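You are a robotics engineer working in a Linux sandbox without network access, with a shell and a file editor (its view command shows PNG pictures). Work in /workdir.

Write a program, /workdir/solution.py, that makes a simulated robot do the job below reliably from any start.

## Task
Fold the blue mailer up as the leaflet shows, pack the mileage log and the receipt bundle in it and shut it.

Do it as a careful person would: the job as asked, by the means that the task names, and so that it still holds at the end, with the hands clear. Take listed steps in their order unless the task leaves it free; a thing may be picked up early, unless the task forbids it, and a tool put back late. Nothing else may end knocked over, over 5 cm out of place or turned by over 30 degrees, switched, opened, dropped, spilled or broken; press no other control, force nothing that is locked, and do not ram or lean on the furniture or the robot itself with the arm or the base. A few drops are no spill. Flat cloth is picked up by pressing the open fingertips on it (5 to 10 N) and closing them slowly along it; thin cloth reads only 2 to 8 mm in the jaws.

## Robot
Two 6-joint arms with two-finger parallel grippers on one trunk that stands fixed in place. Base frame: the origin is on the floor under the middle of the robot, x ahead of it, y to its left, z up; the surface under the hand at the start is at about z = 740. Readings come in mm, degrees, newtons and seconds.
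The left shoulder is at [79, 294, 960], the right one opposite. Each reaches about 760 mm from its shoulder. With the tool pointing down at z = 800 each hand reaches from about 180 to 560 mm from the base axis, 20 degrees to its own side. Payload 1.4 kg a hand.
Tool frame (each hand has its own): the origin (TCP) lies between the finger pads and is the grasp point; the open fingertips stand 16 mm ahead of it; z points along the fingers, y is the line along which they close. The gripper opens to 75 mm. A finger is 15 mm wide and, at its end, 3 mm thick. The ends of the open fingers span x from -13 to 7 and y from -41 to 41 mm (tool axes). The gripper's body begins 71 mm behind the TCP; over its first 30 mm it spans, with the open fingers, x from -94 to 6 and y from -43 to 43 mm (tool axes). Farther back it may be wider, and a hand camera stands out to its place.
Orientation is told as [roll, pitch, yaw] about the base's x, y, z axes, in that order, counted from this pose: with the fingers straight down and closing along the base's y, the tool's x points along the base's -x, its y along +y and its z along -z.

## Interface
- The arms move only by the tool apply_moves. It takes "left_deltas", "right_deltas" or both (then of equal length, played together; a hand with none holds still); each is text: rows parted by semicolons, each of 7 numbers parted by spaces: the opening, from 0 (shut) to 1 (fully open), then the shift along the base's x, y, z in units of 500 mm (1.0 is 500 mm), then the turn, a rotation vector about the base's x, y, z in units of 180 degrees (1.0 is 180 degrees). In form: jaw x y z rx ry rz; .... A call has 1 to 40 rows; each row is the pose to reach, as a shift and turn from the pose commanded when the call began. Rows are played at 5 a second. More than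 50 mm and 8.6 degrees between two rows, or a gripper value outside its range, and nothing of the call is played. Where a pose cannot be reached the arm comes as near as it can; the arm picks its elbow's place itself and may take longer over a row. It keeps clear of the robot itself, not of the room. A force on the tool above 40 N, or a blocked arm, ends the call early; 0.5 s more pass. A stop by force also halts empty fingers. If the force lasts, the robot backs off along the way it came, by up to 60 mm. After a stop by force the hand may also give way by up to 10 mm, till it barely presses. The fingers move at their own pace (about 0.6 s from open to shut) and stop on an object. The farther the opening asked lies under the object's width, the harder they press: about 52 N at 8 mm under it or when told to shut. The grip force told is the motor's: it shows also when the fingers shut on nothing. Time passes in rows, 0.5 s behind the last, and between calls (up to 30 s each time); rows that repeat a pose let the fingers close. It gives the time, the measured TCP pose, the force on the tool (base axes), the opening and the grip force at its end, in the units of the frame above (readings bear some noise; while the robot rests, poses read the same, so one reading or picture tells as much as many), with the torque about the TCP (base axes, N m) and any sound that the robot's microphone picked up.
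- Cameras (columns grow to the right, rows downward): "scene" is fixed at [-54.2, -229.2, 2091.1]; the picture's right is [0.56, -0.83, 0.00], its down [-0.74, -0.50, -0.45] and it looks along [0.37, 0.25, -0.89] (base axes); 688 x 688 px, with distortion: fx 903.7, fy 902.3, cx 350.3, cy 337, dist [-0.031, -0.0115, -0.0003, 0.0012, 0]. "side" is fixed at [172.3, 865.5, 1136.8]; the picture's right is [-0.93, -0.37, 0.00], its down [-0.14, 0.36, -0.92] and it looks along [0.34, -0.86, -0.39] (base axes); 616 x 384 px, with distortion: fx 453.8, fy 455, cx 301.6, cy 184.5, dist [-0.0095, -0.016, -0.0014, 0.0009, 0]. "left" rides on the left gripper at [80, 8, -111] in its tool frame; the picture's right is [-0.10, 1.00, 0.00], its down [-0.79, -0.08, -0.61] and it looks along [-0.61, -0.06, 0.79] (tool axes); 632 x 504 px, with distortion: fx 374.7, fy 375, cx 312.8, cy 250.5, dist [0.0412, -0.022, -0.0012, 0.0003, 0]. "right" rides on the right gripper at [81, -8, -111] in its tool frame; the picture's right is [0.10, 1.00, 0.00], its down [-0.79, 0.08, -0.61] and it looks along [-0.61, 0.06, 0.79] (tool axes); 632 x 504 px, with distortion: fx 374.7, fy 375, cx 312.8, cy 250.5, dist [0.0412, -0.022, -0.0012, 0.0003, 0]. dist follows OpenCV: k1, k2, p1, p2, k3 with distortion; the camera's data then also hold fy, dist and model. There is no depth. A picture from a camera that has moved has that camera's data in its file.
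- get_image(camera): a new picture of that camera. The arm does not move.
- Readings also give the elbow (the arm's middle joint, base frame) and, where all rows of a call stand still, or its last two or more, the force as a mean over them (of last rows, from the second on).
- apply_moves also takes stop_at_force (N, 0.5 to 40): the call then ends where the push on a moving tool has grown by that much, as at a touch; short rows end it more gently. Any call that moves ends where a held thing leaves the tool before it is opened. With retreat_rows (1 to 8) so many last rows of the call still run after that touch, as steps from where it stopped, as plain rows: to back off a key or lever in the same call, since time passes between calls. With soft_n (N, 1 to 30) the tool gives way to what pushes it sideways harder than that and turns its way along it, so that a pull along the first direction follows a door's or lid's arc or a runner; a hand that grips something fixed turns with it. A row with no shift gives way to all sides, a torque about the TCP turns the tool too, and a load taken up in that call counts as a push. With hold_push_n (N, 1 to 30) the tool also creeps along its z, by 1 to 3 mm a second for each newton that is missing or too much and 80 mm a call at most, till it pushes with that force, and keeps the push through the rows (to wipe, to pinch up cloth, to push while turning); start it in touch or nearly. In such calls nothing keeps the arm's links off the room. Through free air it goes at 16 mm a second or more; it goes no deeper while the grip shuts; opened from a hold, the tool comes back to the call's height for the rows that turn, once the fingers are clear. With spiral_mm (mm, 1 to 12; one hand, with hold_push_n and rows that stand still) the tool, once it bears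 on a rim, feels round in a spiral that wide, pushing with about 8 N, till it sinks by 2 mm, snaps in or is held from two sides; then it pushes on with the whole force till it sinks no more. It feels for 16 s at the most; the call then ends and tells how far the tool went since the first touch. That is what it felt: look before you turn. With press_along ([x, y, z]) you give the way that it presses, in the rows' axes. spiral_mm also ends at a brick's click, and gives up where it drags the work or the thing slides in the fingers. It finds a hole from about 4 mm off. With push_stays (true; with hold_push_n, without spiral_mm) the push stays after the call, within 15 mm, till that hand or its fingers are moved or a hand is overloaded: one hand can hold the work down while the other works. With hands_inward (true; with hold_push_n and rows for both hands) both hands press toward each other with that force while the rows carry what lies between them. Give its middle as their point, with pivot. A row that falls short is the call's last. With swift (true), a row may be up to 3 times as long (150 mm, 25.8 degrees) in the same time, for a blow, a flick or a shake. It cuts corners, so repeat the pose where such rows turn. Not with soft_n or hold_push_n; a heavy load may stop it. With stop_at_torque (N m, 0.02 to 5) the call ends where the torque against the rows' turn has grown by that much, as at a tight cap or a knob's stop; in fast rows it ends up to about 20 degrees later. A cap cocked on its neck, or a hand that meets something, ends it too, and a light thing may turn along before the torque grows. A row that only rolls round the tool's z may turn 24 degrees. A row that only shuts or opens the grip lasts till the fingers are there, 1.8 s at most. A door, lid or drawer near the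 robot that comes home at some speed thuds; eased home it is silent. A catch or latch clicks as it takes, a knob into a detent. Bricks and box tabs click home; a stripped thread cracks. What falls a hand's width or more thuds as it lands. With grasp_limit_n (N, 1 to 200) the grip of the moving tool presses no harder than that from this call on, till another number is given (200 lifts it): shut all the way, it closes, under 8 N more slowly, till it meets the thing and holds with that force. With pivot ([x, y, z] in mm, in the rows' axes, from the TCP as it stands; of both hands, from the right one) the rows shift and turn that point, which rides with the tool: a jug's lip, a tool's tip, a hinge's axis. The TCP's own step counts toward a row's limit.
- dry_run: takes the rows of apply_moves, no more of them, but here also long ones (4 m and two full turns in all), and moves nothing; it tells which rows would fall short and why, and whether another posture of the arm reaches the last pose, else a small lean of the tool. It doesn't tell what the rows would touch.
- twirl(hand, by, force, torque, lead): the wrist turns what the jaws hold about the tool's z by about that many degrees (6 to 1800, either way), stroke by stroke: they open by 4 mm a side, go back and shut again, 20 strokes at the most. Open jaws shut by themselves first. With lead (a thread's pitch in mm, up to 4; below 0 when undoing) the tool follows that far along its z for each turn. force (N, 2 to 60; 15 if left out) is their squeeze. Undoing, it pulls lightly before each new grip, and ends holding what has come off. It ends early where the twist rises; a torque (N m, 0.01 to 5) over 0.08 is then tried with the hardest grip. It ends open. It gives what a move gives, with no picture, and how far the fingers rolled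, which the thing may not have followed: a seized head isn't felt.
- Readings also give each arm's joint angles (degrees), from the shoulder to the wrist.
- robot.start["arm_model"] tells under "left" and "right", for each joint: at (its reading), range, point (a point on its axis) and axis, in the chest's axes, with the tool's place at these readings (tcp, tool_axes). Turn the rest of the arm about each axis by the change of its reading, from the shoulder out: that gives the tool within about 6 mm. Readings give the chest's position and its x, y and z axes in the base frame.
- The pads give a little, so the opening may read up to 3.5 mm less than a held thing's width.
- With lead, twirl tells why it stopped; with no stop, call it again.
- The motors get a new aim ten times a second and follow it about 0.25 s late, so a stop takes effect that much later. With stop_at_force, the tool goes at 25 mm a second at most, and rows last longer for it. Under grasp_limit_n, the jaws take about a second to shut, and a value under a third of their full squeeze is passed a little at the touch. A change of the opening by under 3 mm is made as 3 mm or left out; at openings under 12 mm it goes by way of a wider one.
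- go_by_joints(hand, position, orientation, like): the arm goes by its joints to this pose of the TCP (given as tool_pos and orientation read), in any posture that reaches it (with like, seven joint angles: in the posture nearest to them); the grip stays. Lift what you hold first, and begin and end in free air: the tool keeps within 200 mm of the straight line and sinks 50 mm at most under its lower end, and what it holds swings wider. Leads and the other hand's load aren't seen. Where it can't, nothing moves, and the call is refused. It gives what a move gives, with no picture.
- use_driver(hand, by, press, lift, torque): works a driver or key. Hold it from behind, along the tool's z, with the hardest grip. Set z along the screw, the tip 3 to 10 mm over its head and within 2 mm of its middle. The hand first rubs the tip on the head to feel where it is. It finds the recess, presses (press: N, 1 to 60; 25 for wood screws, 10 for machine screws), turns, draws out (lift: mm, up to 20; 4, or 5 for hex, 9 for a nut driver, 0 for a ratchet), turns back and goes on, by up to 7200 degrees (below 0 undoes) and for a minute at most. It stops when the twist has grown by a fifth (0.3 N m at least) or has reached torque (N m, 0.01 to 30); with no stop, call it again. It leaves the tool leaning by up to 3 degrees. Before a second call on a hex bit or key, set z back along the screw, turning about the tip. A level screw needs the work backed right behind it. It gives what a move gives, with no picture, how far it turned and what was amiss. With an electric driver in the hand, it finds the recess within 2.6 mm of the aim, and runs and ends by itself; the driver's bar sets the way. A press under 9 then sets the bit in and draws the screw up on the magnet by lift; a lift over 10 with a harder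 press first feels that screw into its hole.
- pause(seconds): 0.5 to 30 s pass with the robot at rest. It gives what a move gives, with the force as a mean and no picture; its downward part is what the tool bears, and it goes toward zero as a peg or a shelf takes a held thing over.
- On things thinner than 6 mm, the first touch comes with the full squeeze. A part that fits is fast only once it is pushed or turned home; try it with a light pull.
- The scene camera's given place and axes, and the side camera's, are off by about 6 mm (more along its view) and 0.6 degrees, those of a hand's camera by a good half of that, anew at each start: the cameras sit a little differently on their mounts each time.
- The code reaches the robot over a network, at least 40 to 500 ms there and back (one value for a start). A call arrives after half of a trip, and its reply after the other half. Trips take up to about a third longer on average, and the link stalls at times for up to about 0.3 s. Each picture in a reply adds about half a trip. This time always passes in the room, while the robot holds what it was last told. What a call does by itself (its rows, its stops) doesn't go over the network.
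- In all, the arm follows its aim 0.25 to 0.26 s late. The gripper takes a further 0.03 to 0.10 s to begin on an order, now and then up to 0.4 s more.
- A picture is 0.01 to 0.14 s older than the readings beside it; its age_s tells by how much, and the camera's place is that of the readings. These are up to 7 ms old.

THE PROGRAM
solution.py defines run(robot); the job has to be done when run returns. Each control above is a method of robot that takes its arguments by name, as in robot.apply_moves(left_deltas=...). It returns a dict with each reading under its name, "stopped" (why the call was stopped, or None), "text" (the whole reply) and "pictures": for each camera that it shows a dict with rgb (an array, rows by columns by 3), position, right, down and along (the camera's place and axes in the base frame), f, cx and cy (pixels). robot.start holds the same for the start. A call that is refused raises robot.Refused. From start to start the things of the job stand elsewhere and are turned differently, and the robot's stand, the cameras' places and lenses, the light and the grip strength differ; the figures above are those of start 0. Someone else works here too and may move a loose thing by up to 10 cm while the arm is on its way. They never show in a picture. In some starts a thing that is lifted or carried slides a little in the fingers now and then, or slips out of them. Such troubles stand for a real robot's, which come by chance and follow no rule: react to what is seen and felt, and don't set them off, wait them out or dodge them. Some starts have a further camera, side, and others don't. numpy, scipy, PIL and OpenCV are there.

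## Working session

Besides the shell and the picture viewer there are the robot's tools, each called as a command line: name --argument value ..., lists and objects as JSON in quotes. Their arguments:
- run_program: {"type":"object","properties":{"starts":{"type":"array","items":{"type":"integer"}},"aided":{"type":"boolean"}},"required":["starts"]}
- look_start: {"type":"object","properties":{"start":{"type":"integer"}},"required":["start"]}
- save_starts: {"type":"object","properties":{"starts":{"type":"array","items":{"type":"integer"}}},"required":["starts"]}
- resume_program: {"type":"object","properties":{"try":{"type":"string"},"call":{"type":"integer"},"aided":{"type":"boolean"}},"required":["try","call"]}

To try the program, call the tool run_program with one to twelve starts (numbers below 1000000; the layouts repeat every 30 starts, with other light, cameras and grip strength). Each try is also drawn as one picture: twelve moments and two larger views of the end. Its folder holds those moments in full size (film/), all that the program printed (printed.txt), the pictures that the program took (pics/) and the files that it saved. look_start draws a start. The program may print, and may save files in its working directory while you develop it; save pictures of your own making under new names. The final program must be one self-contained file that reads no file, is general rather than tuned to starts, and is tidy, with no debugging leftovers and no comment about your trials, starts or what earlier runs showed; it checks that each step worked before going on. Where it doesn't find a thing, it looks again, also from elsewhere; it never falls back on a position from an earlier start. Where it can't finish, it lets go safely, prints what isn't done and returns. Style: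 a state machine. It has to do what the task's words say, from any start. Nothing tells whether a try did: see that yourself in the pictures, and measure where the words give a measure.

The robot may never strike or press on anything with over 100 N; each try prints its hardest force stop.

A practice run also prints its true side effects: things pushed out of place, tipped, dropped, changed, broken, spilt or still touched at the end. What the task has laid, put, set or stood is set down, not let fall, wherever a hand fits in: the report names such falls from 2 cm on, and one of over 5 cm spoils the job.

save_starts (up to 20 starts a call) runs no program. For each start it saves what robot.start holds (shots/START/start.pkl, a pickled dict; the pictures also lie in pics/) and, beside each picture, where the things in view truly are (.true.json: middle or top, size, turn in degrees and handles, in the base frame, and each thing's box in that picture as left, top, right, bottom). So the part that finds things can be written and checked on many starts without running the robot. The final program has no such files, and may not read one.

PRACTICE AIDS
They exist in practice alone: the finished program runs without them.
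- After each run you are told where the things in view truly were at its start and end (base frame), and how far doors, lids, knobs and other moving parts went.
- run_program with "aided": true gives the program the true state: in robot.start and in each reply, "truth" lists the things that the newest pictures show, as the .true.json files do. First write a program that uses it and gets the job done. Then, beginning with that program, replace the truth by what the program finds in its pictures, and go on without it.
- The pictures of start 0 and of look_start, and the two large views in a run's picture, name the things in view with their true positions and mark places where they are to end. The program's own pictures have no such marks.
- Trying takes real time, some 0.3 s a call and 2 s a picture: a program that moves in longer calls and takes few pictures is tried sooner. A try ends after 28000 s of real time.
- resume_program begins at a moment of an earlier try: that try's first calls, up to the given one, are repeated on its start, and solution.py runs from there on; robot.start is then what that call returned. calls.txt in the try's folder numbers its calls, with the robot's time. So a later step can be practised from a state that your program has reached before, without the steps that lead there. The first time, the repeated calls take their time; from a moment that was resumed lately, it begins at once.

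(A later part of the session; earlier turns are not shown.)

```bash
cd /workdir; ls src; wc -l src/*.py; grep -n "def " src/e_steps.py
```

```text
a_geom.py
b_mailer.py
c_vision.py
c_witems.py
d_rig.py
e_steps.py
f_machine.py
   165 src/a_geom.py
   147 src/b_mailer.py
   370 src/c_vision.py
    47 src/c_witems.py
   352 src/d_rig.py
   951 src/e_steps.py
   118 src/f_machine.py
  2150 total
23:def folded(name, angle):
28:    def viewpoints(self, hand):
37:    def find_mailer(self):
50:    def calibrate(self):
79:    def tip_on_mailer(self, hand, point=TIP):
82:    def lid(self):
85:    def held_at(self, place, front=90):
89:    def press_down(self):
100:    def shift(self, place, panel='base'):
106:    def let_go(self, hand, width=30, back=70):
115:    def take_by_slot(self):
117:        def clear(R):
120:        def tap(y):
136:    def spread_in_slot(self, way):
147:    def lift_blank(self):
153:        def tipped(angle, ahead, height):
159:    def pinch_base(self):
167:    def leave_slot(self):
176:    def pinch_lid(self):
186:    def pinch_front(self):
196:    def astride(self, hand, height, width, tilt=27):
202:    def hold_base(self):
219:    def hold_front_wall(self):
221:        def way(width):
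237:    def hold_left_wall(self):
252:    def stand_at(self, place):
263:    def stand_to_pack(self):
266:    def stand_to_shut(self):
269:    def hold_lid(self):
274:    def hold_front(self):
281:    def withdraw(self, hand):
290:    def put_back(self):
299:    def lay_down(self):
334:def front_wall_pose(angle):
343:    def present(self, pose):
348:    def round_back_crease(self, place, angle, gap=0):
359:    def turn_back_wall(self, place, angles, gap=0):
366:    def fold_back_wall(self):
390:    def strip_way(self, hand, outer, place=None, y=133, width=0, slant=20):
396:    def turn_front_wall(self, angles, strip):
401:    def fold_front_wall(self):
428:    def ear_way(self, hand, wall, angle, gap=0):
433:    def fold_ear(self, hand, wall):
446:    def fold_ears(self, hand):
447:        def loose():
455:    def raise_strip(self, hand):
483:    def right_back_wall(self):
486:        def way(angle, gap=0):
503:    def roll_way(self, hand, outer, curl, width=None):
517:    def expect_strip(self, hand, angles, spread):
521:    def ease_front_wall(self):
528:    def strip_angles(self, hand):
531:    def view_strip(self, hand):
539:    def roll_strip(self, hand):
557:    def flatten_wall(self, hand):
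567:    def seat_tab(self, hand):
580:    def locked(self, hand):
583:    def press_wall_top(self, hand):
591:    def lock_wall(self, hand):
608:    def press_left_side(self):
625:def viewing(pose, end):
631:    def in_mailer(self, level, end, off=(0, 0, 0)):
635:    def slide(self, pose, toward):
647:    def make_room(self):
661:    def plan_grip(self, pose, level):
672:    def see_item(self, camera, item, near, reach, least, yaws=range(0, 360, 4)):
677:    def seen_grip(self, item, grip):
683:    def locate(self, item):
689:    def grasp(self, item, aimed):
702:    def pick(self, item, pose, level):
725:    def lies_inside(self, item, level):
728:    def pack(self, item, level):
763:    def round_crease(self, name, angle, behind):
771:    def fingertip(self, hand, name):
777:    def push_flap(self, hand, name, angle, behind, force):
787:    def push_round(self, hand, name, most):
807:    def fold_wing(self, hand):
822:    def fold_tuck(self):
838:    def astride_tuck(self, lid, tuck, slant=20, behind=0, gap=0, extra=0):
847:    def felt_lid(self):
855:    def on_lid(self, lid, tilt, width, force):
861:    def fit_lid(self, pictures, guesses):
878:    def watch_lid(self):
886:    def face_lid(self):
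891:    def view_lid(self):
901:    def enter_tuck(self):
931:    def press_lid(self):
941:    def shut_lid(self):
```

```bash
cd /workdir; sed -n 1,335p src/e_steps.py
```

```text
# ---------------------------------------------------------------- finding and holding the mailer

LEAFLET_SLOPE = 0.65  # the leaflet behind the work leans back by this much for its height
# Where the mailer is put for each part of the work, so that both arms reach it and it is clear of the tray.
HANDOVER = frame(rot(EZ * 55) @ rot(EY * 6), [365, 130, 950])
LID_HANDOVER = frame(rot(EZ * 33) @ rot(EY * 13), [345, 168, 922])
ALOFT = frame(rot(EZ * 86) @ rot(EY * -5) @ rot(EX * 62), [395, 25, 1155])
EAR_PLACE = {'left': flat(372, 238, 10), 'right': flat(363, 254, -21)}
ROLL_PLACE = {'left': flat(370, 238, 4), 'right': flat(365, 150, 0)}
STRIP_OFFER = {'left': flat(360, 110, 12, TABLE + 90) @ about(-48 * EY, EX * 20),
               'right': flat(360, 190, -8, TABLE + 60) @ about(80 * EY, EX * -20)}
PACKING_PLACE = flat(343, 134, -3)
SHUTTING_PLACE = flat(395, 138, 9)
# The right hand on the base, and on the front wall as that lies flat; the hands at the sides of the lid as that lies flat.
FROM_FRONT = aim([0, 0, 0], EX, x=-EY)[:3, :3]
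FRONT_GRIP = aim([-WALL_X - 16, -48, CARD / 2], [cos(30), sin(30), 0], x=-EY)
FROM_SIDE = {'left': aim([0, 0, 0], [-sin(38), -cos(38), 0], x=EX)[:3, :3],
             'right': aim([0, 0, 0], [-sin(22), cos(22), 0], x=-EX)[:3, :3]}


def folded(name, angle):
    return unfolded({name: angle})[name]


class Holding(Rig):
    def viewpoints(self, hand):
        """The scene camera, and then a hand's camera from one place after another."""
        yield 'scene'
        for out in (310, 160, 440, 235, 375):
            way = Way(frame(lean(14, 180, SIDE[hand] * 135), [265, SIDE[hand] * out, 1000]), FULL_WIDTH)
            if self.reaches(hand, way) and self.route(hand, way):
                self.go(hand, way)
                yield hand

    def find_mailer(self):
        for camera in self.viewpoints('left'):
            picture, belief = self.picture(camera), self.belief.copy()
            pose = flat(350, 100, 0)
            for reach in (400, 60):
                pose = find_outline(picture, belief.camera(picture), belief.angles(), pose[:3, 3], reach)
            belief.lay_mailer(8, 3, pose)
            belief, seen = belief.after(picture, 8 if camera == 'scene' else 25)
            if seen.met > max(25, 0.55 * seen.due):
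                self.belief = belief
                return
        raise Trouble('the mailer is nowhere to be seen')

    def calibrate(self):
        """Learns where hands and cameras truly are, from views of the flat blank."""
        behind = grid((-40, 560), (0, 280))
        leaflet = max(self.card()[:, 0].max() + 10, 480)
        self.room = np.c_[leaflet + LEAFLET_SLOPE * behind[:, 1], behind + [0, TABLE]]
        base = self.belief.mailer()
        over = flat(np.clip(base[0, 3], 300, 360), base[1, 3], heading(base[:3, 0]) / 2)
        for hand, s in SIDE.items():
            views = 0
            for place, z, x in (((10, s * 20, 170), (0, -s * 0.15, -1), (-0.3, s, 0)),
                                ((30, s * 70, 110), (0.1, -s * 0.1, -1), (-1, s * 0.3, 0)),
                                ((-10, s * 30, 90), (0, -s * 0.5, -1), (0, s, 0))):
                self.go_any(hand, [Way(over @ aim(np.add(place, [0, s * 60 * k, 0]), np.add(z, [0.4 * k, -s * k, 0]), x=x))
                                   for k in (0, 0.2, 0.4, 0.6, 0.8, 1)])
                picture = self.picture(hand)
                self.belief.see_fingertips(picture)
                belief, seen = self.belief.first_fit(picture)
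                if seen.share() > 0.65:
                    self.belief, views = belief, views + 1
            self.park(hand)
            if views < 2:
                raise Lost(f'the {hand} camera does not show the blank where it should be')
        belief = self.belief.copy()
        seen = belief.fit(self.picture('scene'), 4)
        if seen.share() > 0.72:
            self.belief = belief
        elif seen.due > 80:
            raise Lost('the blank has been moved')

    def tip_on_mailer(self, hand, point=TIP):
        return put(inv(self.belief.mailer()) @ self.tool(hand), point)

    def lid(self):
        return self.belief.mailer() @ unfolded(self.belief.angles())['lid']

    def held_at(self, place, front=90):
        """The way of the hand that carries the mailer, with the base at a place."""
        return Way(place @ unfolded({'front wall': front})[self.belief.root] @ inv(self.held))

    def press_down(self):
        """The hand that has put the mailer on the table keeps it there."""
        way = self.goal[self.holder]
        if self.holder == 'left':
            self.grip('left', 16)
            self.grip('left', 0)
        self.move(hold=1, **{self.holder: [pressing(way, -8 * EZ)]})
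        self.belief.expect('front wall', 89, 1.5)
        self.belief.lay_mailer(4, 2)
        self.held = None

    def shift(self, place, panel='base'):
        self.relax(self.holder)
        self.carry_with(self.holder, panel)
        self.move(**{self.holder: [self.held_at(pose) for pose in
                                   (frame(p=8 * EZ) @ self.belief.mailer(), frame(p=8 * EZ) @ place, place)]})

    def let_go(self, hand, width=30, back=70):
        self.relax(hand)
        self.grip(hand, max(width, self.told[hand].width))
        if self.holder == hand:
            self.carry_with(None)
            self.belief.lay_mailer(3, 2)
        ways = [drawn_back(self.goal[hand], length) for length in range(10, back + 1, 10)]
        self.move(**{hand: [self.goal[hand], *itertools.takewhile(lambda way: self.reaches(hand, way, 1.5), ways)][-1:]})

    def take_by_slot(self):
        """Puts the left fingertips into a tab's slot and spreads them."""
        def clear(R):
            return hand_gap(self.at([0, SLOT_Y, -5], R).pose, 0, TRUNK) > 25

        def tap(y):
            way = self.at([-1, y, CARD + 1.3], R, 0)
            self.move(step=6, hold=1, left=[raised(way, 7), way, pressing(way, -5 * EZ)])
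            return self.tip_on_mailer('left')[2]

        R = next(filter(clear, (lean(tilt, 0, 180) for tilt in range(10, 40))), lean(40, 0, 180))
        self.go('left', self.at([0, SLOT_Y, 28], R, 0))
        self.belief.lay_mailer(2, 1)
        self.look('scene')
        self.look('left')
        level = tap(68)
        for off in (0, 1, -1, 2, -2, 3, -3, 4, -4, 5, -5):
            if tap(SLOT_Y + 1 + off) < level - 1.6:
                return self.spread_in_slot(self.goal['left'])
        raise Trouble('the fingertips do not find the slot')

    def spread_in_slot(self, way):
        """The push has to go on growing while the fingers spread, or the arm lets it off. A jolt may cut this short."""
        for _ in range(3):
            with contextlib.suppress(Trouble):
                self.move(hold=1, left=[pressing(way, -13 * EZ)])
                self.move(hold=4, left=[pressing(way._replace(width=12), -14 * EZ)])
                break
        if self.width('left') > 4:
            raise Trouble('the fingertips slid out of the slot')
        self.carry_with('left')

    def lift_blank(self):
        """Draws the blank out from under the trunk with its far end raised, clear of the leaflet."""
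        start, near = self.belief.mailer(), self.card()[:, 0].min()
        out = max(0, 188 - near)
        tilt = 9 + out / 9

        def tipped(angle, ahead, height):
            return frame(p=[ahead, 0, height]) @ about([near, 0, TABLE], -angle * EY) @ start

        self.carry(tipped(0, 0, 6), tipped(tilt / 2, out / 4, 16), tipped(tilt, out, 20), step=8)
        self.carry(tipped(tilt, out, 60), tipped(5, 205 - near, 150), HANDOVER, step=15, turn=4)

    def pinch_base(self):
        self.belief.loosen(Belief.PLACE, [2, 2, 2, 2, 2, 1])
        self.look('left')
        self.move(step=30, right=[self.at([-130, -30, 25], FROM_FRONT, 50), self.at([-120, 0, CARD / 2], FROM_FRONT, 50)])
        self.move(hold=1, right=[self.at([x, 0, CARD / 2], FROM_FRONT, 24) for x in (-50, -26)])
        self.pinch('right')
        self.carry_with('right')

    def leave_slot(self):
        """The fingertips are wedged in the slot: rocking pries them out."""
        way = self.goal['left']
        for angle in (16, 24, 32, 40):
            self.move(step=6, hold=1, left=[raised(way._replace(pose=way.pose @ about(TIP, EX * angle)), angle / 2.4)])
            if self.width('left') > 5:
                return self.move(left=[drawn_back(self.goal['left'], 30)])
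        raise Trouble('the fingertips stay in the slot')

    def pinch_lid(self):
        """The left fingers reach across the wing onto the lid."""
        grip = frame(FROM_SIDE['left'], [138, 50, CARD / 2] - FROM_SIDE['left'] @ TIP)
        self.go('left', drawn_back(Way(self.lid() @ grip, 36), 95))
        self.look('scene')
        self.look('left')
        self.move(step=10, hold=1, left=[Way(self.lid() @ grip)])
        self.pinch('left')
        self.carry_with('left', 'lid')

    def pinch_front(self):
        """The right fingers reach down the front wall of the finished tray."""
        R = lean(15, -90, -90)
        self.go('right', self.at([-56, -62, 85], R, 36))
        self.look('scene')
        self.look('right')
        self.move(step=10, hold=1, right=[self.at([-55, -52, 50], R), self.at([-53, -45, 24], R), self.at([-WALL_X, -42, 11], R, 20)])
        self.pinch('right')
        self.carry_with('right', 'base')

    def astride(self, hand, height, width, tilt=27):
        """The fingers astride a side wall."""
        return self.at([-16 - 0.6 * (27 - tilt) + 0.3 * max(0, 25 - height), SIDE[hand] * EAR_Y, height], lean(tilt, 180, 180), width)

    # The holds that the steps ask for.

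    def hold_base(self):
        """The right hand holds the base in the air, from the front. It stands ready, for the slot's hold doesn't last."""
        lies_flat = self.belief.angle('back wall') < 25
        self.go('right', Way((HANDOVER if lies_flat else LID_HANDOVER) @ frame(FROM_FRONT, [-146, -170, 140]), 50))
        if lies_flat:
            self.take_by_slot()
            self.lift_blank()
            self.pinch_base()
            self.leave_slot()
        else:
            self.pinch_lid()
            self.carry_with('left', 'base')
            self.carry(frame(p=30 * EZ) @ self.belief.mailer(), flat(345, 140, 25, TABLE + 45), LID_HANDOVER, step=15, turn=4)
            self.pinch_base()
            self.grip('left', 36)
            self.carry(self.belief.mailer() @ frame(p=-90 * EY))

    def hold_front_wall(self):
        """The right hand holds the loose front wall upright, with the base on the table."""
        def way(width):
            return Way(self.belief.mailer() @ folded('front wall', self.belief.angle('front wall')) @ FRONT_GRIP, width)

        if not self.holder:
            self.go('right', drawn_back(way(40), 75))
            self.measure('right', 'front wall', 50, 65, 80)
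            self.move(step=10, hold=1, right=[way(30)])
            self.pinch('right')
            self.carry_with('right', 'front wall')
            self.shift(EAR_PLACE['left'], 'front wall')
        else:
            self.move(step=15, turn=4, right=[self.held_at(frame(p=height * EZ) @ EAR_PLACE['left'], front)
                                              for height, front in ((130, 56), (55, 56), (10, 78), (0, 90))])
        self.press_down()
        self.look('scene')

    def hold_left_wall(self):
        """The left hand holds the finished left wall, with the base on the table."""
        self.go('left', self.astride('left', 85, 34, 19))
        self.look('left')
        self.move(hold=1, left=[self.astride('left', 70, 34, 19), self.astride('left', 25, 34, 19)])
        self.pinch('left', 4)
        relieved = self.holder
        self.carry_with('left', 'base')
        if relieved:
            self.let_go('right', 24)
            self.park('right')
        self.shift(EAR_PLACE['right'])
        self.press_down()
        self.look('scene')

    def stand_at(self, place):
        self.park(*(hand for hand in HANDS if hand != self.holder))
        if np.any(np.greater(apart(self.belief.mailer(), place), (16, 7))):
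            if not self.holder:
                self.pinch_front()
            self.shift(place)
        if self.holder:
            self.let_go(self.holder)
            self.park(*HANDS)
        self.look('scene')

    def stand_to_pack(self):
        self.stand_at(PACKING_PLACE)

    def stand_to_shut(self):
        self.stand_at(SHUTTING_PLACE)

    def hold_lid(self):
        self.stand_to_pack()
        self.pinch_lid()
        self.move(left=[pressing(self.goal['left'], -3 * EZ)])

    def hold_front(self):
        self.stand_to_pack()
        self.pinch_front()
        self.move(hold=1, right=[pressing(self.goal['right'], -8 * EZ)])

    # Getting clear after a trouble.

    def withdraw(self, hand):
        """Takes a hand out of whatever it is at, and parks it."""
        if hand == 'right' and self.load:
            self.put_back()
        with contextlib.suppress(Trouble):
            if hand_gap(self.tool(hand), self.width(hand), self.card()) < 20 or hand == self.holder:
                self.let_go(hand, min(self.width(hand) + 20, FULL_WIDTH), 90)
        self.park(hand)

    def put_back(self):
        item, picked = self.load
        self.move(step=20, right=[raised(self.goal['right'], max(0, picked.pose[2, 3] + 100 - self.goal['right'].pose[2, 3])),
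                                  raised(picked, 100)])
        self.move(step=8, hold=1, right=[picked])
        self.grip('right', item.breadth + 14)
        self.load = None
        self.move(right=[raised(self.goal['right'], 70)])

    def lay_down(self):
        """Brings the carried mailer as near to the table as the hand can take it and still draw out."""
        hand = self.holder
        self.carry_with(hand, 'base')
        height, places = self.belief.mailer()[2, 3], []
        if height > TABLE + 12:
            points = np.vstack([card_points(self.belief.angles()), put(inv(self.held), hand_points(20))])
            for pitch, yaw, x in itertools.product((0, 15, 30, 40), (0, 20), (330, 365)):
                place = flat(x, 150, yaw) @ frame(rot(EY * pitch))
                far, _, up = put(place, points).T
                lowest = TABLE + np.max(TABLE + np.maximum(0, far - self.room[:, 0].min() - 20) / LEAFLET_SLOPE - up)
                places += [flat(x, 150, yaw, z) @ frame(rot(EY * pitch)) for z in np.arange(lowest, height, 20)]
            for place in sorted(places, key=lambda place: place[2, 3]):
                ways = [raised(self.held_at(place), min(height - place[2, 3], 100)), self.held_at(place)]
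                if all(self.reaches(hand, way) for way in (drawn_back(ways[1]._replace(width=60), 90), *ways)):
                    self.move(step=15, turn=4, **{hand: ways})
                    break
        if hand == 'left' and self.told['left'].width > self.width('left') + 5:
            self.leave_slot()
        elif self.belief.mailer()[2, 3] > TABLE + 12:
            self.grip(hand, 60)


# ---------------------------------------------------------------- folding the walls

STRIP = ('outer wall', 'wall top', 'inner wall')
SETTING_TIME = 5  # seconds for which a crease is held, so that it keeps its fold
# How a hand leans at an ear at three fold angles; where it pushes, up the wall and out; how far it folds the ear.
EAR_PUSHES = {
    ('left', 'back'): ({-36: (52, 125, 230), 60: (56, 139, 205), 155: (64, 143, 195)}, (28, 33), 151),
    ('left', 'front'): ({0: (47, 103, 120), 60: (43, 107, 124), 155: (49, 85, 83)}, (-26, 31), 148),
    ('right', 'back'): ({-36: (67, -86, 1), 60: (46, -105, -53), 155: (44, -129, -85)}, (27, 32), 153),
    ('right', 'front'): ({0: (33, -70, -84), 60: (42, -87, -94), 155: (40, -89, -84)}, (-27, 32), 148)}


def front_wall_pose(angle):
    """Where the front wall is held while the base is turned up against it by this angle."""
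```

```bash
cd /workdir; sed -n 615,951p src/e_steps.py; cat src/f_machine.py
```

```text
        self.park('left')
        self.look('scene')
        return self.belief.angle('left outer wall') > 80


# ---------------------------------------------------------------- packing

ABOVE = np.array([-14.0, 0, 66])


def viewing(pose, end):
    """Up from an item and back toward the hand's camera, so that all of it shows."""
    return pose @ frame(p=[-28 * end, 0, 60])


class Packing(Folding):
    def in_mailer(self, level, end, off=(0, 0, 0)):
        """Where an item is let go: leaning to the front, so that the fingers stay clear of the lid."""
        return self.belief.mailer() @ frame(rot(EY * -12) @ rot(EZ * 90 * end), np.add([8, 0, CARD + level + 9], off))

    def slide(self, pose, toward):
        """Draws an item some way over the tray, with the shut fingers pressing on it."""
        above = put(pose, (THICK + 30) * EZ)
        ways = [Way(aim(above, [sin(tilt), 0, -cos(tilt)], x=-EX), 0) for tilt in (15, 30, 45, 0)]
        self.go_any('right', [way for way in ways if self.reaches('right', shifted(way, 35 * toward - 30 * EZ), 8)] + ways)
        start = raised(self.goal['right'], -30)
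        end = shifted(start, 35 * toward)
        self.move(step=6, hold=1, right=[start, pressing(start, -6 * EZ)])
        self.move(step=4, hold=1, right=[pressing(end, 3 * toward - 6 * EZ)])
        self.move(step=8, right=[end, raised(end, 50)])
        self.park('right')

    def make_room(self):
        """Slides the items apart if the second lies where a finger has to come down beside the first."""
        for rank in range(2):
            first, second = map(self.locate, ITEMS)
            if first is None or second is None:
                return
            points = put(inv(first) @ second, grid((-50, 50), (-25, 25), (0, 0), step=5))
            in_the_way = points[np.all(np.abs(points[:, :2]) < (25, 52), 1)]
            if not len(in_the_way):
                return
            away = np.sign(in_the_way[:, 1].mean()) * first[:3, 1]
            inward_first = sorted([(first, -away), (second, away)], key=lambda choice: choice[1] @ first[:3, 3])
            self.slide(*inward_first[rank])

    def plan_grip(self, pose, level):
        """A grip (the tool in the item's frame) with which the right hand reaches both the item and the mailer."""
        for cant, tilt, camera in itertools.product((0, 5, -5, 10, -10), (15, 5, 25, -5, 35), (0, 180)):
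            grip = frame(rot(EX * cant) @ lean(tilt, camera, camera), [0, 0, 3 + abs(cant) / 3]) @ frame(p=-TIP)
            end = 1 if camera else -1
            poses = [pose, frame(p=70 * EZ) @ pose, viewing(pose, end), self.in_mailer(level, end), self.in_mailer(0, end, ABOVE)]
            if all(self.reaches('right', Way(pose @ grip, 70), 8) for pose in poses):
                return grip, end
        self.slide(pose, -unit(pose[:3, 3] * [1, 1, 0]))
        raise Trouble('the item is out of reach')

    def see_item(self, camera, item, near, reach, least, yaws=range(0, 360, 4)):
        picture = self.picture(camera)
        pose, fit = find_item(picture, self.belief.camera(picture), item, near, reach, yaws)
        return pose if fit > least else None

    def seen_grip(self, item, grip):
        """The grip as the hand's camera shows it, for the item may have slid lengthwise. It hangs a little low."""
        assumed = self.tool('right') @ inv(grip)
        pose = self.see_item('right', item, assumed @ frame(p=-5 * EZ), 26, 0.22, (0, 180))
        return grip if pose is None else frame(p=-(inv(assumed) @ pose)[0, 3] * EX) @ grip

    def locate(self, item):
        for camera in self.viewpoints('right'):
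            pose = self.see_item(camera, item, flat(430, -200, 0, TABLE + TRAY), 320, item.least)
            if pose is not None:
                return pose

    def grasp(self, item, aimed):
        """Shuts the fingers on an item, lower down if they slide over it. Returns the way in which they have it."""
        self.move(step=8, right=[raised(aimed, 35)])
        for depth in (0, 4, 8):
            way = raised(aimed, -depth)
            self.move(step=8, hold=1, right=[way])
            self.grip('right', item.breadth - 5)
            if self.reading['right_gripper_force'] > 8 and abs(self.width('right') - item.breadth) < 6:
                return way
            self.grip('right', FULL_WIDTH)
        self.move(right=[raised(aimed, 70)])
        raise Trouble(f'the fingers do not have the {item.name}')

    def pick(self, item, pose, level):
        """Returns the grip and which way round the item is to go in."""
        for _ in range(5):
            if pose is None:
                raise Trouble(f'the {item.name} is nowhere to be seen')
            grip, end = self.plan_grip(pose, level)
            self.go('right', Way(viewing(pose, end) @ grip, FULL_WIDTH))
            aimed, pose = pose, self.see_item('right', item, pose, 110, item.least)
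            if pose is None:
                pose = self.locate(item)
                continue
            if pose[:3, 0] @ aimed[:3, 0] < 0:
                pose = pose @ flat(0, 0, 180, 0)
            if max(apart(pose, aimed)) < 15:
                break
        else:
            raise Trouble(f'the {item.name} is not where it was seen')
        way = self.grasp(item, Way(pose @ grip))
        self.load = item, way
        grip = frame(p=(inv(pose) @ (self.tool('right') - way.pose))[:3, 3] * [1, 0, 1]) @ grip
        self.move(step=12, right=[raised(way, 70)])
        return grip, end

    def lies_inside(self, item, level):
        return self.see_item('right', item, frame(p=(CARD + level) * EZ) @ self.belief.mailer(), 30, item.least_packed) is not None

    def pack(self, item, level):
        if not self.put_in:
            self.make_room()
        pose = self.locate(item)
        if item.name in self.put_in and (pose is None or apart(pose, self.belief.mailer())[0] < 45):
            return True
        grip, end = self.pick(item, pose, level)
        above = Way(self.in_mailer(0, end, ABOVE) @ grip)
        self.move(step=25, right=[Way(self.in_mailer(0, end, ABOVE - 200 * EY) @ grip)])
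        self.look('scene')
        self.move(step=25, hold=1, right=[above])
        self.look('right')
        grip = self.seen_grip(item, grip)
        self.move(step=6, hold=1, right=[Way(self.in_mailer(0, end, ABOVE) @ grip), Way(self.in_mailer(level, end) @ grip)])
        self.load = None
        self.put_in.add(item.name)
        self.grip('right', item.breadth + 5)
        self.move(step=8, hold=1, right=[above])
        packed = self.lies_inside(item, level)
        self.park('right')
        return packed


# ---------------------------------------------------------------- the lid

# For each flap of the lid: how the hand is turned in the lid's frame, the point of the crease about which it works,
# and how far from that it pushes while the crease is still stiff and once it has given way.
FROM_TOP = aim([0, 0, 0], [-cos(42), sin(42), 0], x=-EY)[:3, :3]
SHUTTING = aim([0, 0, 0], [-cos(25), -sin(25), 0], x=EY)[:3, :3]
LID_FOLDS = {'tuck flap': (FROM_TOP, np.array([TUCK_X, -12, CARD / 2]), (37, 29)),
             **{hand + ' lid wing': (FROM_SIDE[hand], np.array([145, s * WING_Y, CARD / 2]), (33, 33))
                for hand, s in SIDE.items()}}


class Shutting(Packing):
    def round_crease(self, name, angle, behind):
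        """One fingertip on a flap of the lid at a fold angle, the other so far behind the lid."""
        R, spot, levers = LID_FOLDS[name]
        along, inward = fold_axes(name, angle)
        tip = spot + np.interp(angle, [40, 75], levers) * along - CARD / 2 * inward
        width = max(tip[2] + behind, 6)
        return Way(self.lid() @ frame(R, tip - R @ pad(np.sign(R[2, 1]), width)), width)

    def fingertip(self, hand, name):
        """The pushing finger's tip from a flap's crease: along the flat flap and off it."""
        R, spot, _ = LID_FOLDS[name]
        tip = put(inv(self.lid()) @ self.tool(hand), pad(np.sign(R[2, 1]), self.width(hand))) - spot
        return np.array([tip @ PANELS[name].out, tip[2]])

    def push_flap(self, hand, name, angle, behind, force):
        """The force lags the aim: ahead of the flap it would make the fingertip slide toward the crease."""
        way = self.round_crease(name, angle, behind)
        finger = pad(np.sign(LID_FOLDS[name][0][2, 1]), way.width)
        push = self.lid()[:3, :3] @ (force * fold_axes(name, angle - 15)[1] * [1, 1, behind > 0])
        bracing = self.goal[self.holder]
        reaction = (push * [-1, -1, 0], put(inv(bracing.pose) @ way.pose, finger))
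        self.move(step=12, hold=1, **{hand: [way._replace(loads=[(push, finger)])],
                                      self.holder: [bracing._replace(loads=[*bracing.loads[:1], reaction])]})

    def push_round(self, hand, name, most):
        """Pushes a flap round, step by step as it follows. Returns the force that this takes."""
        self.go(hand, drawn_back(self.round_crease(name, -25, 0), 50))
        self.look(hand)
        angle, lever, extra = self.belief.angle(name), LID_FOLDS[name][2][0], 0
        self.push_flap(hand, name, -25, 0, 0)
        if angle > 15:
            self.push_flap(hand, name, angle, 14, 0)
            extra = -1.5
        for _ in range(20):
            target = min(angle + 22, most + 12)
            force = crease_moment(name, 90) / np.clip(lever, 26, 45) + extra
            self.push_flap(hand, name, target, 14, force)
            angle, lever = heading(self.fingertip(hand, name)), norm(self.fingertip(hand, name))
            extra = np.clip(extra + (target - angle) / 22, -1.5, 3)
            self.belief.expect(name, 0.6 * angle, 8)
            if angle > most:
                return force
        raise Trouble(f'the {name} does not fold')

    def fold_wing(self, hand):
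        """A wing has to stay square to the lid: it is squeezed toward the lid and springs back."""
        name = hand + ' lid wing'
        force = self.push_round(hand, name, 120)
        self.push_flap(hand, name, 138, 6, force)
        self.push_flap(hand, name, 150, 0, force)
        self.grip(hand, CARD - 0.47 * self.fingertip(hand, name)[0])
        self.wait(SETTING_TIME)
        self.push_flap(hand, name, 130, 5, force / 2)
        self.push_flap(hand, name, 85, 10, 0)
        self.move(step=10, **{hand: [drawn_back(self.goal[hand], 50)]})
        self.belief.expect(name, 91, 5)
        self.measure(hand, name, 72, 50, 10)
        return self.belief.angle(name) > 78

    def fold_tuck(self):
        """The tuck flap has to stay bent to be led in, and springy to keep the lid shut."""
        most = 70
        for _ in range(3):
            self.push_round('right', 'tuck flap', most)
            self.wait(SETTING_TIME)
            wide = self.round_crease('tuck flap', 80, -8)._replace(width=FULL_WIDTH)
            self.move(hold=2, left=[self.goal['left']._replace(loads=self.goal['left'].loads[:1])], right=[wide])
            self.move(step=10, right=[drawn_back(wide, 70)])
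            self.belief.expect('tuck flap', 55, 8)
            self.measure('right', 'tuck flap', 42, 28, 10)
            if self.belief.angle('tuck flap') > 53:
                return True
            most += min(15, (58 - self.belief.angle('tuck flap')) / 0.6)
        return False

    def astride_tuck(self, lid, tuck, slant=20, behind=0, gap=0, extra=0):
        """With the lid this far shut: one fingertip on the tuck flap, the other on or behind the lid."""
        along, inward = fold_axes('tuck flap', tuck)
        tip = [TUCK_X, 20, CARD / 2] + 34 * along - (CARD / 2 + gap) * inward
        R, width = rot(EY * slant) @ SHUTTING, tip[2] / cos(slant) + behind
        pose = self.belief.mailer() @ unfolded({'back wall': 90, 'lid': lid})['lid']
        push = pose[:3, :3] @ (blend({0: (-3.5, 0, 0.3), 35: (-3.5, 0, 2), 55: (-1.8, 0, 2.3)}, lid) + extra * EZ)
        return Way(pose @ frame(R, tip - R @ pad(-1, width)), width, [] if gap else [(push, TIP)])

    def felt_lid(self):
        """How far lid and tuck flap are folded, by the fingertips that lie on them."""
        rear, front = (self.tip_on_mailer('left', pad(finger, self.width('left'))) for finger in (1, -1))
        out = rear - [WALL_X, 0, CARD / 2 + WALL_H]
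        lid = heading([out[2], -out[0]]) + math.degrees(CARD / 2 / norm(out[::2]))
        out = put(inv(unfolded({'back wall': 90, 'lid': lid})['lid']), front) - [TUCK_X, 0, CARD / 2]
        return lid, heading(out[::2]) + math.degrees(CARD / 2 / norm(out[::2]))

    def on_lid(self, lid, tilt, width, force):
        """The rear fingertip on the lid."""
        R = rot(EY * (lid - tilt)) @ SHUTTING
        pose = unfolded({'back wall': 90, 'lid': lid})['lid'] @ frame(R, [LID_X + 60, 20, 0] - R @ pad(1, width))
        return pressing(Way(self.belief.mailer() @ pose, width), -force * EZ)

    def fit_lid(self, pictures, guesses):
        """The mailer slides easily, so each guess at lid and tuck flap is tried at several places."""
        before, fits = self.belief, []
        for slide, guess in itertools.product((0, -14, 14, 36), guesses):
            self.belief, seen = before.copy(), np.zeros(2)
            self.belief.lay_mailer(7, 2, before.mailer() @ frame(p=slide * EX))
            for picture in pictures:
                for name, angle, spread in zip(('lid', 'tuck flap'), guess or self.felt_lid(), (5, 6)):
                    self.belief.expect(name, angle, spread)
                seen += self.belief.fit(picture, 25)
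            worth = Sighting(*seen).worth() + 2 * sum(map(self.belief.overlap, pictures)) - 4 * bool(slide)
            fits.append((worth, Sighting(*seen), self.belief))
        _, seen, self.belief = max(fits, key=lambda fit: fit[0])
        if seen.fails():
            self.belief = before
            raise Lost('the cameras do not show the lid where it should be')

    def watch_lid(self):
        """Returns the angles as seen. The belief is left with those that they would spring back to."""
        self.fit_lid([self.picture('right'), self.picture('scene')], [None])
        lid, tuck = self.belief.angle('lid'), self.belief.angle('tuck flap')
        self.belief.expect('lid', 0.6 * lid, 10)
        self.belief.expect('tuck flap', 72, 8)
        return lid, tuck

    def face_lid(self):
        """The right camera looks at the mailer from low down at its side, past the shut fingers."""
        self.go_any('right', [self.at([x, -220, 95], lean(tilt, toward, toward - 90), 0)
                              for x, tilt, toward in ((-25, 58, -90), (-70, 55, -102), (30, 45, -80), (-120, 45, -120))])

    def view_lid(self):
        """How far the lid is shut."""
        self.face_lid()
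        pictures = [self.picture('right'), self.picture('scene')]
        self.fit_lid(pictures, [(90, 88), (52, 55), (35, 70), (15, 70)])
        if self.belief.angle('lid') > 65:
            lid = find_lid(pictures[0], inv(self.belief.camera(pictures[0])) @ self.belief.mailer(), self.belief.angles())
            self.belief.expect('lid', lid, 3)
        return self.belief.angle('lid')

    def enter_tuck(self):
        """Turns the lid down with the tuck flap held just so far in that it passes the front wall."""
        self.face_lid()
        self.look('right')
        self.go('left', drawn_back(self.astride_tuck(self.belief.angle('lid'), self.belief.angle('tuck flap'), 8, 14), 35))
        self.look('left')
        lid, tuck = self.belief.angle('lid'), self.belief.angle('tuck flap')
        start, extra = self.belief.mailer(), -max(lid, 0) / 15
        self.move(step=8, left=[self.astride_tuck(lid, tuck, 8, 14, 4), self.astride_tuck(lid + 3, 85, 16, 10, extra=extra)])
        # Till the lid leans, it is turned by a push down on the flap: a pull would drag the mailer along.
        # A stiff flap turns it readily, and is squeezed before the lid runs ahead.
        for target in (10, 19, 27, 34):
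            self.move(step=6, turn=4, hold=1, left=[self.astride_tuck(target, 100, 20, 5)])
            lid, tuck = self.watch_lid()
            if lid > np.interp(tuck, [96, 103], [14, 23]):
                break
        target, fold = lid + 2, np.interp(tuck, [105, 120], [122, 114])
        for _ in range(14):
            self.move(step=6, turn=4, hold=1, left=[self.astride_tuck(target, fold, extra=extra)])
            lid, tuck = self.watch_lid()
            if lid > 64:
                return
            if lid > 52 and tuck < 100 or apart(self.belief.mailer(), start)[0] > 80:
                break
            fold += 0.8 * (np.clip(tuck, 119, 128) - tuck)
            extra = np.clip(extra + (target - lid + 2) / 20, -2, 2)
            if lid < 30 or tuck > 112:
                target = min(target + 9, lid + 14, 66)
        raise Trouble('the lid does not come down')

    def press_lid(self):
        self.move(step=6, turn=4, hold=1, left=[self.on_lid(68, 30, 42, 4), self.on_lid(70, 8, 56, 4)])
        self.move(step=5, turn=4, hold=2, left=[self.on_lid(80, 3, 56, 6), self.on_lid(90, 0, 56, 10)])
        self.wait(2 * SETTING_TIME)
        way = self.on_lid(90, 0, 56, 0)
        self.move(step=2, left=[way, raised(way, 16)])
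        self.move(left=[raised(way, 60)])
        for name in ('lid', 'tuck flap'):
            self.belief.expect(name, 90, 3)

    def shut_lid(self):
        """A lid that stays more than two thirds shut has its tuck flap inside, and needs only pressing."""
        if self.belief.angle('lid') < 8 or self.view_lid() < 62:
            self.enter_tuck()
        else:
            self.go('left', raised(self.on_lid(68, 30, 42, 0), 30))
        self.press_lid()
        self.park('left')
        shut = self.view_lid() > 82
        self.park('right')
        return shut


# ---------------------------------------------------------------- the state machine

Step = namedtuple('Step', 'name hold work args', defaults=((),))
PLAN = [
    Step('fold up the back wall', Holding.hold_base, Folding.fold_back_wall),
    Step('fold up the front wall', Holding.hold_base, Folding.fold_front_wall),
    Step('turn in the left ears', Holding.hold_front_wall, Folding.fold_ears, ['left']),
    Step('raise the left side', Holding.hold_front_wall, Folding.raise_strip, ['left']),
    Step('lock the left side', Holding.hold_front_wall, Folding.lock_wall, ['left']),
    Step('turn in the right ears', Holding.hold_left_wall, Folding.fold_ears, ['right']),
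    Step('raise the right side', Holding.hold_left_wall, Folding.raise_strip, ['right']),
    Step('lock the right side', Holding.hold_left_wall, Folding.lock_wall, ['right']),
    Step('press the left side home', Holding.hold_left_wall, Folding.press_left_side),
    Step('pack the mileage log', Holding.stand_to_pack, Packing.pack, [ITEMS[0], 0]),
    Step('pack the receipt bundle', Holding.stand_to_pack, Packing.pack, [ITEMS[1], THICK]),
    Step('fold the right wing', Holding.hold_lid, Shutting.fold_wing, ['right']),
    Step('fold the tuck flap', Holding.hold_lid, Shutting.fold_tuck),
    Step('fold the left wing', Holding.hold_front, Shutting.fold_wing, ['left']),
    Step('shut the lid', Holding.stand_to_shut, Shutting.shut_lid)]
TRIES = 5


class Job(Shutting):
    """Each state returns the next one. A trouble leads to back_off, to release or, after too many, to give_up."""

    def __init__(self, robot):
        super().__init__(robot)
        self.plan, self.troubles, self.calibrated = list(PLAN), 0, False
        self.setbacks = (Trouble, robot.Refused, ValueError, ArithmeticError)  # the last two: geometry without a solution

    def run(self, state=None):
        state = state or self.begin
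        while state:
            try:
                state = state()
            except self.setbacks as trouble:
                state = self.react(state, trouble)

    def react(self, state, trouble):
        print(f'Trouble in trying to {self.plan[0].name}: {trouble}')
        self.troubles += 1
        if self.troubles >= TRIES:
            return self.give_up
        # What is still pinched in the air is not let go at the first doubt.
        aloft = self.hold == Holding.hold_base and self.width('right') > 1 and self.troubles < 3
        keeps_hold = state == self.work and self.hold and (aloft or not isinstance(trouble, Lost))
        return self.back_off if keeps_hold else self.release

    def begin(self):
        self.move(step=40, turn=8, **{hand: [self.parked(hand)._replace(width=FULL_WIDTH)] for hand in HANDS})
        return self.search

    def search(self):
        if not self.calibrated:
            self.belief = Belief(self.arms)
        self.find_mailer()
        self.park(*HANDS)
        if not self.calibrated:
            self.calibrate()
            self.calibrated = True
        if self.plan[0].work == Folding.fold_front_wall and self.belief.angle('front wall') > 35:
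            self.plan.pop(0)
        return self.take_hold

    def take_hold(self):
        hold = self.plan[0].hold
        if hold != self.hold:
            self.hold = None
            hold(self)
            self.hold = hold
        return self.work

    def work(self):
        step = self.plan[0]
        if not step.work(self, *step.args):
            raise Trouble('the check fails')
        self.plan.pop(0)
        self.troubles = 0
        return self.take_hold if self.plan else self.finish

    def back_off(self):
        """The working hand gets clear. The holding one stays, and no longer braces against it."""
        if self.holder:
            way = self.goal[self.holder]
            self.move(**{self.holder: [way._replace(loads=[load for load in way.loads if not load[0][:2].any()])]})
        for hand in HANDS:
            if hand != self.holder:
                self.withdraw(hand)
        return self.take_hold

    def clear_hands(self):
        self.hold = None
        for hand in sorted(HANDS, key=lambda hand: hand == self.holder):
            with contextlib.suppress(*self.setbacks):
                if hand == self.holder:
                    self.lay_down()
            with contextlib.suppress(*self.setbacks):
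                self.withdraw(hand)
        self.carry_with(None)
        if self.belief.angle('front wall') > 35 and self.belief.angle('left inner wall') < 80:
            self.belief.expect('front wall', 66, 8)

    def release(self):
        self.clear_hands()
        return self.search

    def give_up(self):
        self.clear_hands()
        print('Not done:', ', '.join(step.name for step in self.plan))

    def finish(self):
        print('The mailer is folded, packed and shut.')


def run(robot):
    Job(robot).run()
```

```bash
cd /workdir; ls runs | grep '^162_'; d=$(ls -d runs/162_*91*); grep -v '^  flap' $d/log.txt | grep -n -i 'CP\|trouble\|stop\|item\|slide' | cut -c1-200 | tail -50; ls dev | tr '\n' ' '
```

```text
162_start68
162_start72
162_start74
162_start83
162_start84
162_start85
162_start86
162_start87
162_start88
162_start89
162_start90
162_start91
31:CP pre_lraise call 136 t 338.3
36:CP pre_llock call 149 t 366.9
44:CP pre_rears call 183 t 447.4
50:CP pre_rraise call 197 t 497.5
55:CP pre_rlock call 212 t 532.7
58:   >> 565.2 ['stopped in row 1 (left hand): the force on the tool passed its limit at 40 N (the readings are from after the stop); the commanded pose is now the mea']
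62:CP pre_home call 230 t 584.9
66:CP pre_log call 244 t 609.4
67:  item 59 scene mileage [-2.8 -1.8  0. ]  in box 
68:  item 60 scene receipt None  in box 
69:  item 61 right receipt [11.3  6.5  0. ]  in box 
70:  item 62 scene mileage None  in box 
71:  item 63 right mileage [ 9.2 -1.8  0. ]  in box 
72:  item 64 right mileage [ 5.3 -1.1  0. ]  in box 
75:  item 67 right mileage [-1.9  0.2 -1. ]  in box [-8.9  3.3 78. ]
77:  item 68 right mileage [-5.   2.2  0. ]  in box [12.   0.8 11. ]
79:CP pre_bundle call 268 t 652.0
80:  item 70 scene receipt None  in box 
81:  item 71 right receipt None  in box 
82:  item 72 right receipt None  in box 
83:  item 73 right receipt [-20.7  -9.3   0. ]  in box 
85:[TROUBLE] t=684 box [343, 133, 742] 1 tilt 0 fw=89 bw=89 l=-2 low=90 lwt=94 liw=86 rwt=95
86:CP trouble284 call 284 t 684.1
87:Trouble in trying to pack the receipt bundle: the item is out of reach
88:CP pre_bundle_286 call 286 t 688.0
89:  item 78 scene receipt None  in box 
90:  item 79 right receipt [-13.3 -10.2   0. ]  in box 
92:[TROUBLE] t=711 box [343, 133, 742] 1 tilt 0 fw=89 bw=89 l=-2 low=90 lwt=94 liw=86 rwt=95
93:CP trouble298 call 298 t 710.6
94:Trouble in trying to pack the receipt bundle: the item is out of reach
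95:CP pre_bundle_300 call 300 t 714.4
96:  item 84 scene receipt None  in box 
97:  item 85 right receipt None  in box 
98:  item 86 right receipt None  in box 
99:  item 87 right receipt [19.8  7.8  0. ]  in box 
101:[TROUBLE] t=746 box [343, 133, 742] 1 tilt 0 fw=89 bw=89 l=-2 low=90 lwt=94 liw=86 rwt=95
102:CP trouble316 call 316 t 746.0
103:Trouble in trying to pack the receipt bundle: the item is out of reach
104:CP pre_bundle_318 call 318 t 749.8
105:  item 92 scene receipt None  in box 
106:  item 93 right receipt [-13.2  -7.7   0. ]  in box 
108:[TROUBLE] t=773 box [343, 133, 742] 1 tilt 0 fw=89 bw=89 l=-2 low=90 lwt=94 liw=86 rwt=95
109:CP trouble330 call 330 t 772.7
110:Trouble in trying to pack the receipt bundle: the item is out of reach
111:CP pre_bundle_332 call 332 t 776.5
112:  item 98 scene receipt None  in box 
113:  item 99 right receipt [-12.1  -6.2   0. ]  in box 
115:[TROUBLE] t=800 box [343, 133, 742] 1 tilt 0 fw=89 bw=89 l=-2 low=90 lwt=94 liw=86 rwt=95
116:CP trouble344 call 344 t 799.6
117:Trouble in trying to pack the receipt bundle: the item is out of reach
__pycache__ allfake.sh avg.py body.py cal22.pkl calfit.py calfit2.py calre.py clear.py core.py core086.py core111.py core118.py dbg.py design.py dv.py e1.py e_steps_136.py e_steps_141.py e_steps_147.py ed.py ev1.py ev2.py ev3.py exp.py exp_right.py expo.pkl fa.py fake.py fitk.py ho2.py ho3.py inhand.py it1.py it2.py it3.py it4.py itemcases.pkl items.py lagfit.py lagfit2.py lagfit3.py lay.py ld1.py ld2.py ld3.py ld4.py ld5.py ld6.py lib.py lid1.py lid2.py logcases.pkl logrect.py lr2.py lr3.py lr4.py mk.py o1.py o2.py o3.py o4.py o5.py o6.py o7.py o8.py opt.py ov.py p1.py p2.py p3.py p4.py pk1.py pk2.py pp.py pr.py q1.py rect.py sc2.py sc3.py sc4.py scan.sh sheet.py src_086 src_093 src_104 src_110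 src_111 src_118 src_122 src_142 src_152 src_159 src_160 src_162 stub.py sv1.py t1.py t10.py t11.py t12.py t13.py t14.py t15.py t16.py t2.py t20.py t3.py t30.py t31.py t32.py t33.py t34.py t35.py t36.py t4.py t5.py t6.py t7.py t8.py t9.py tips.py top.py top2.py tray.py vis0.py which zoom.py 
```

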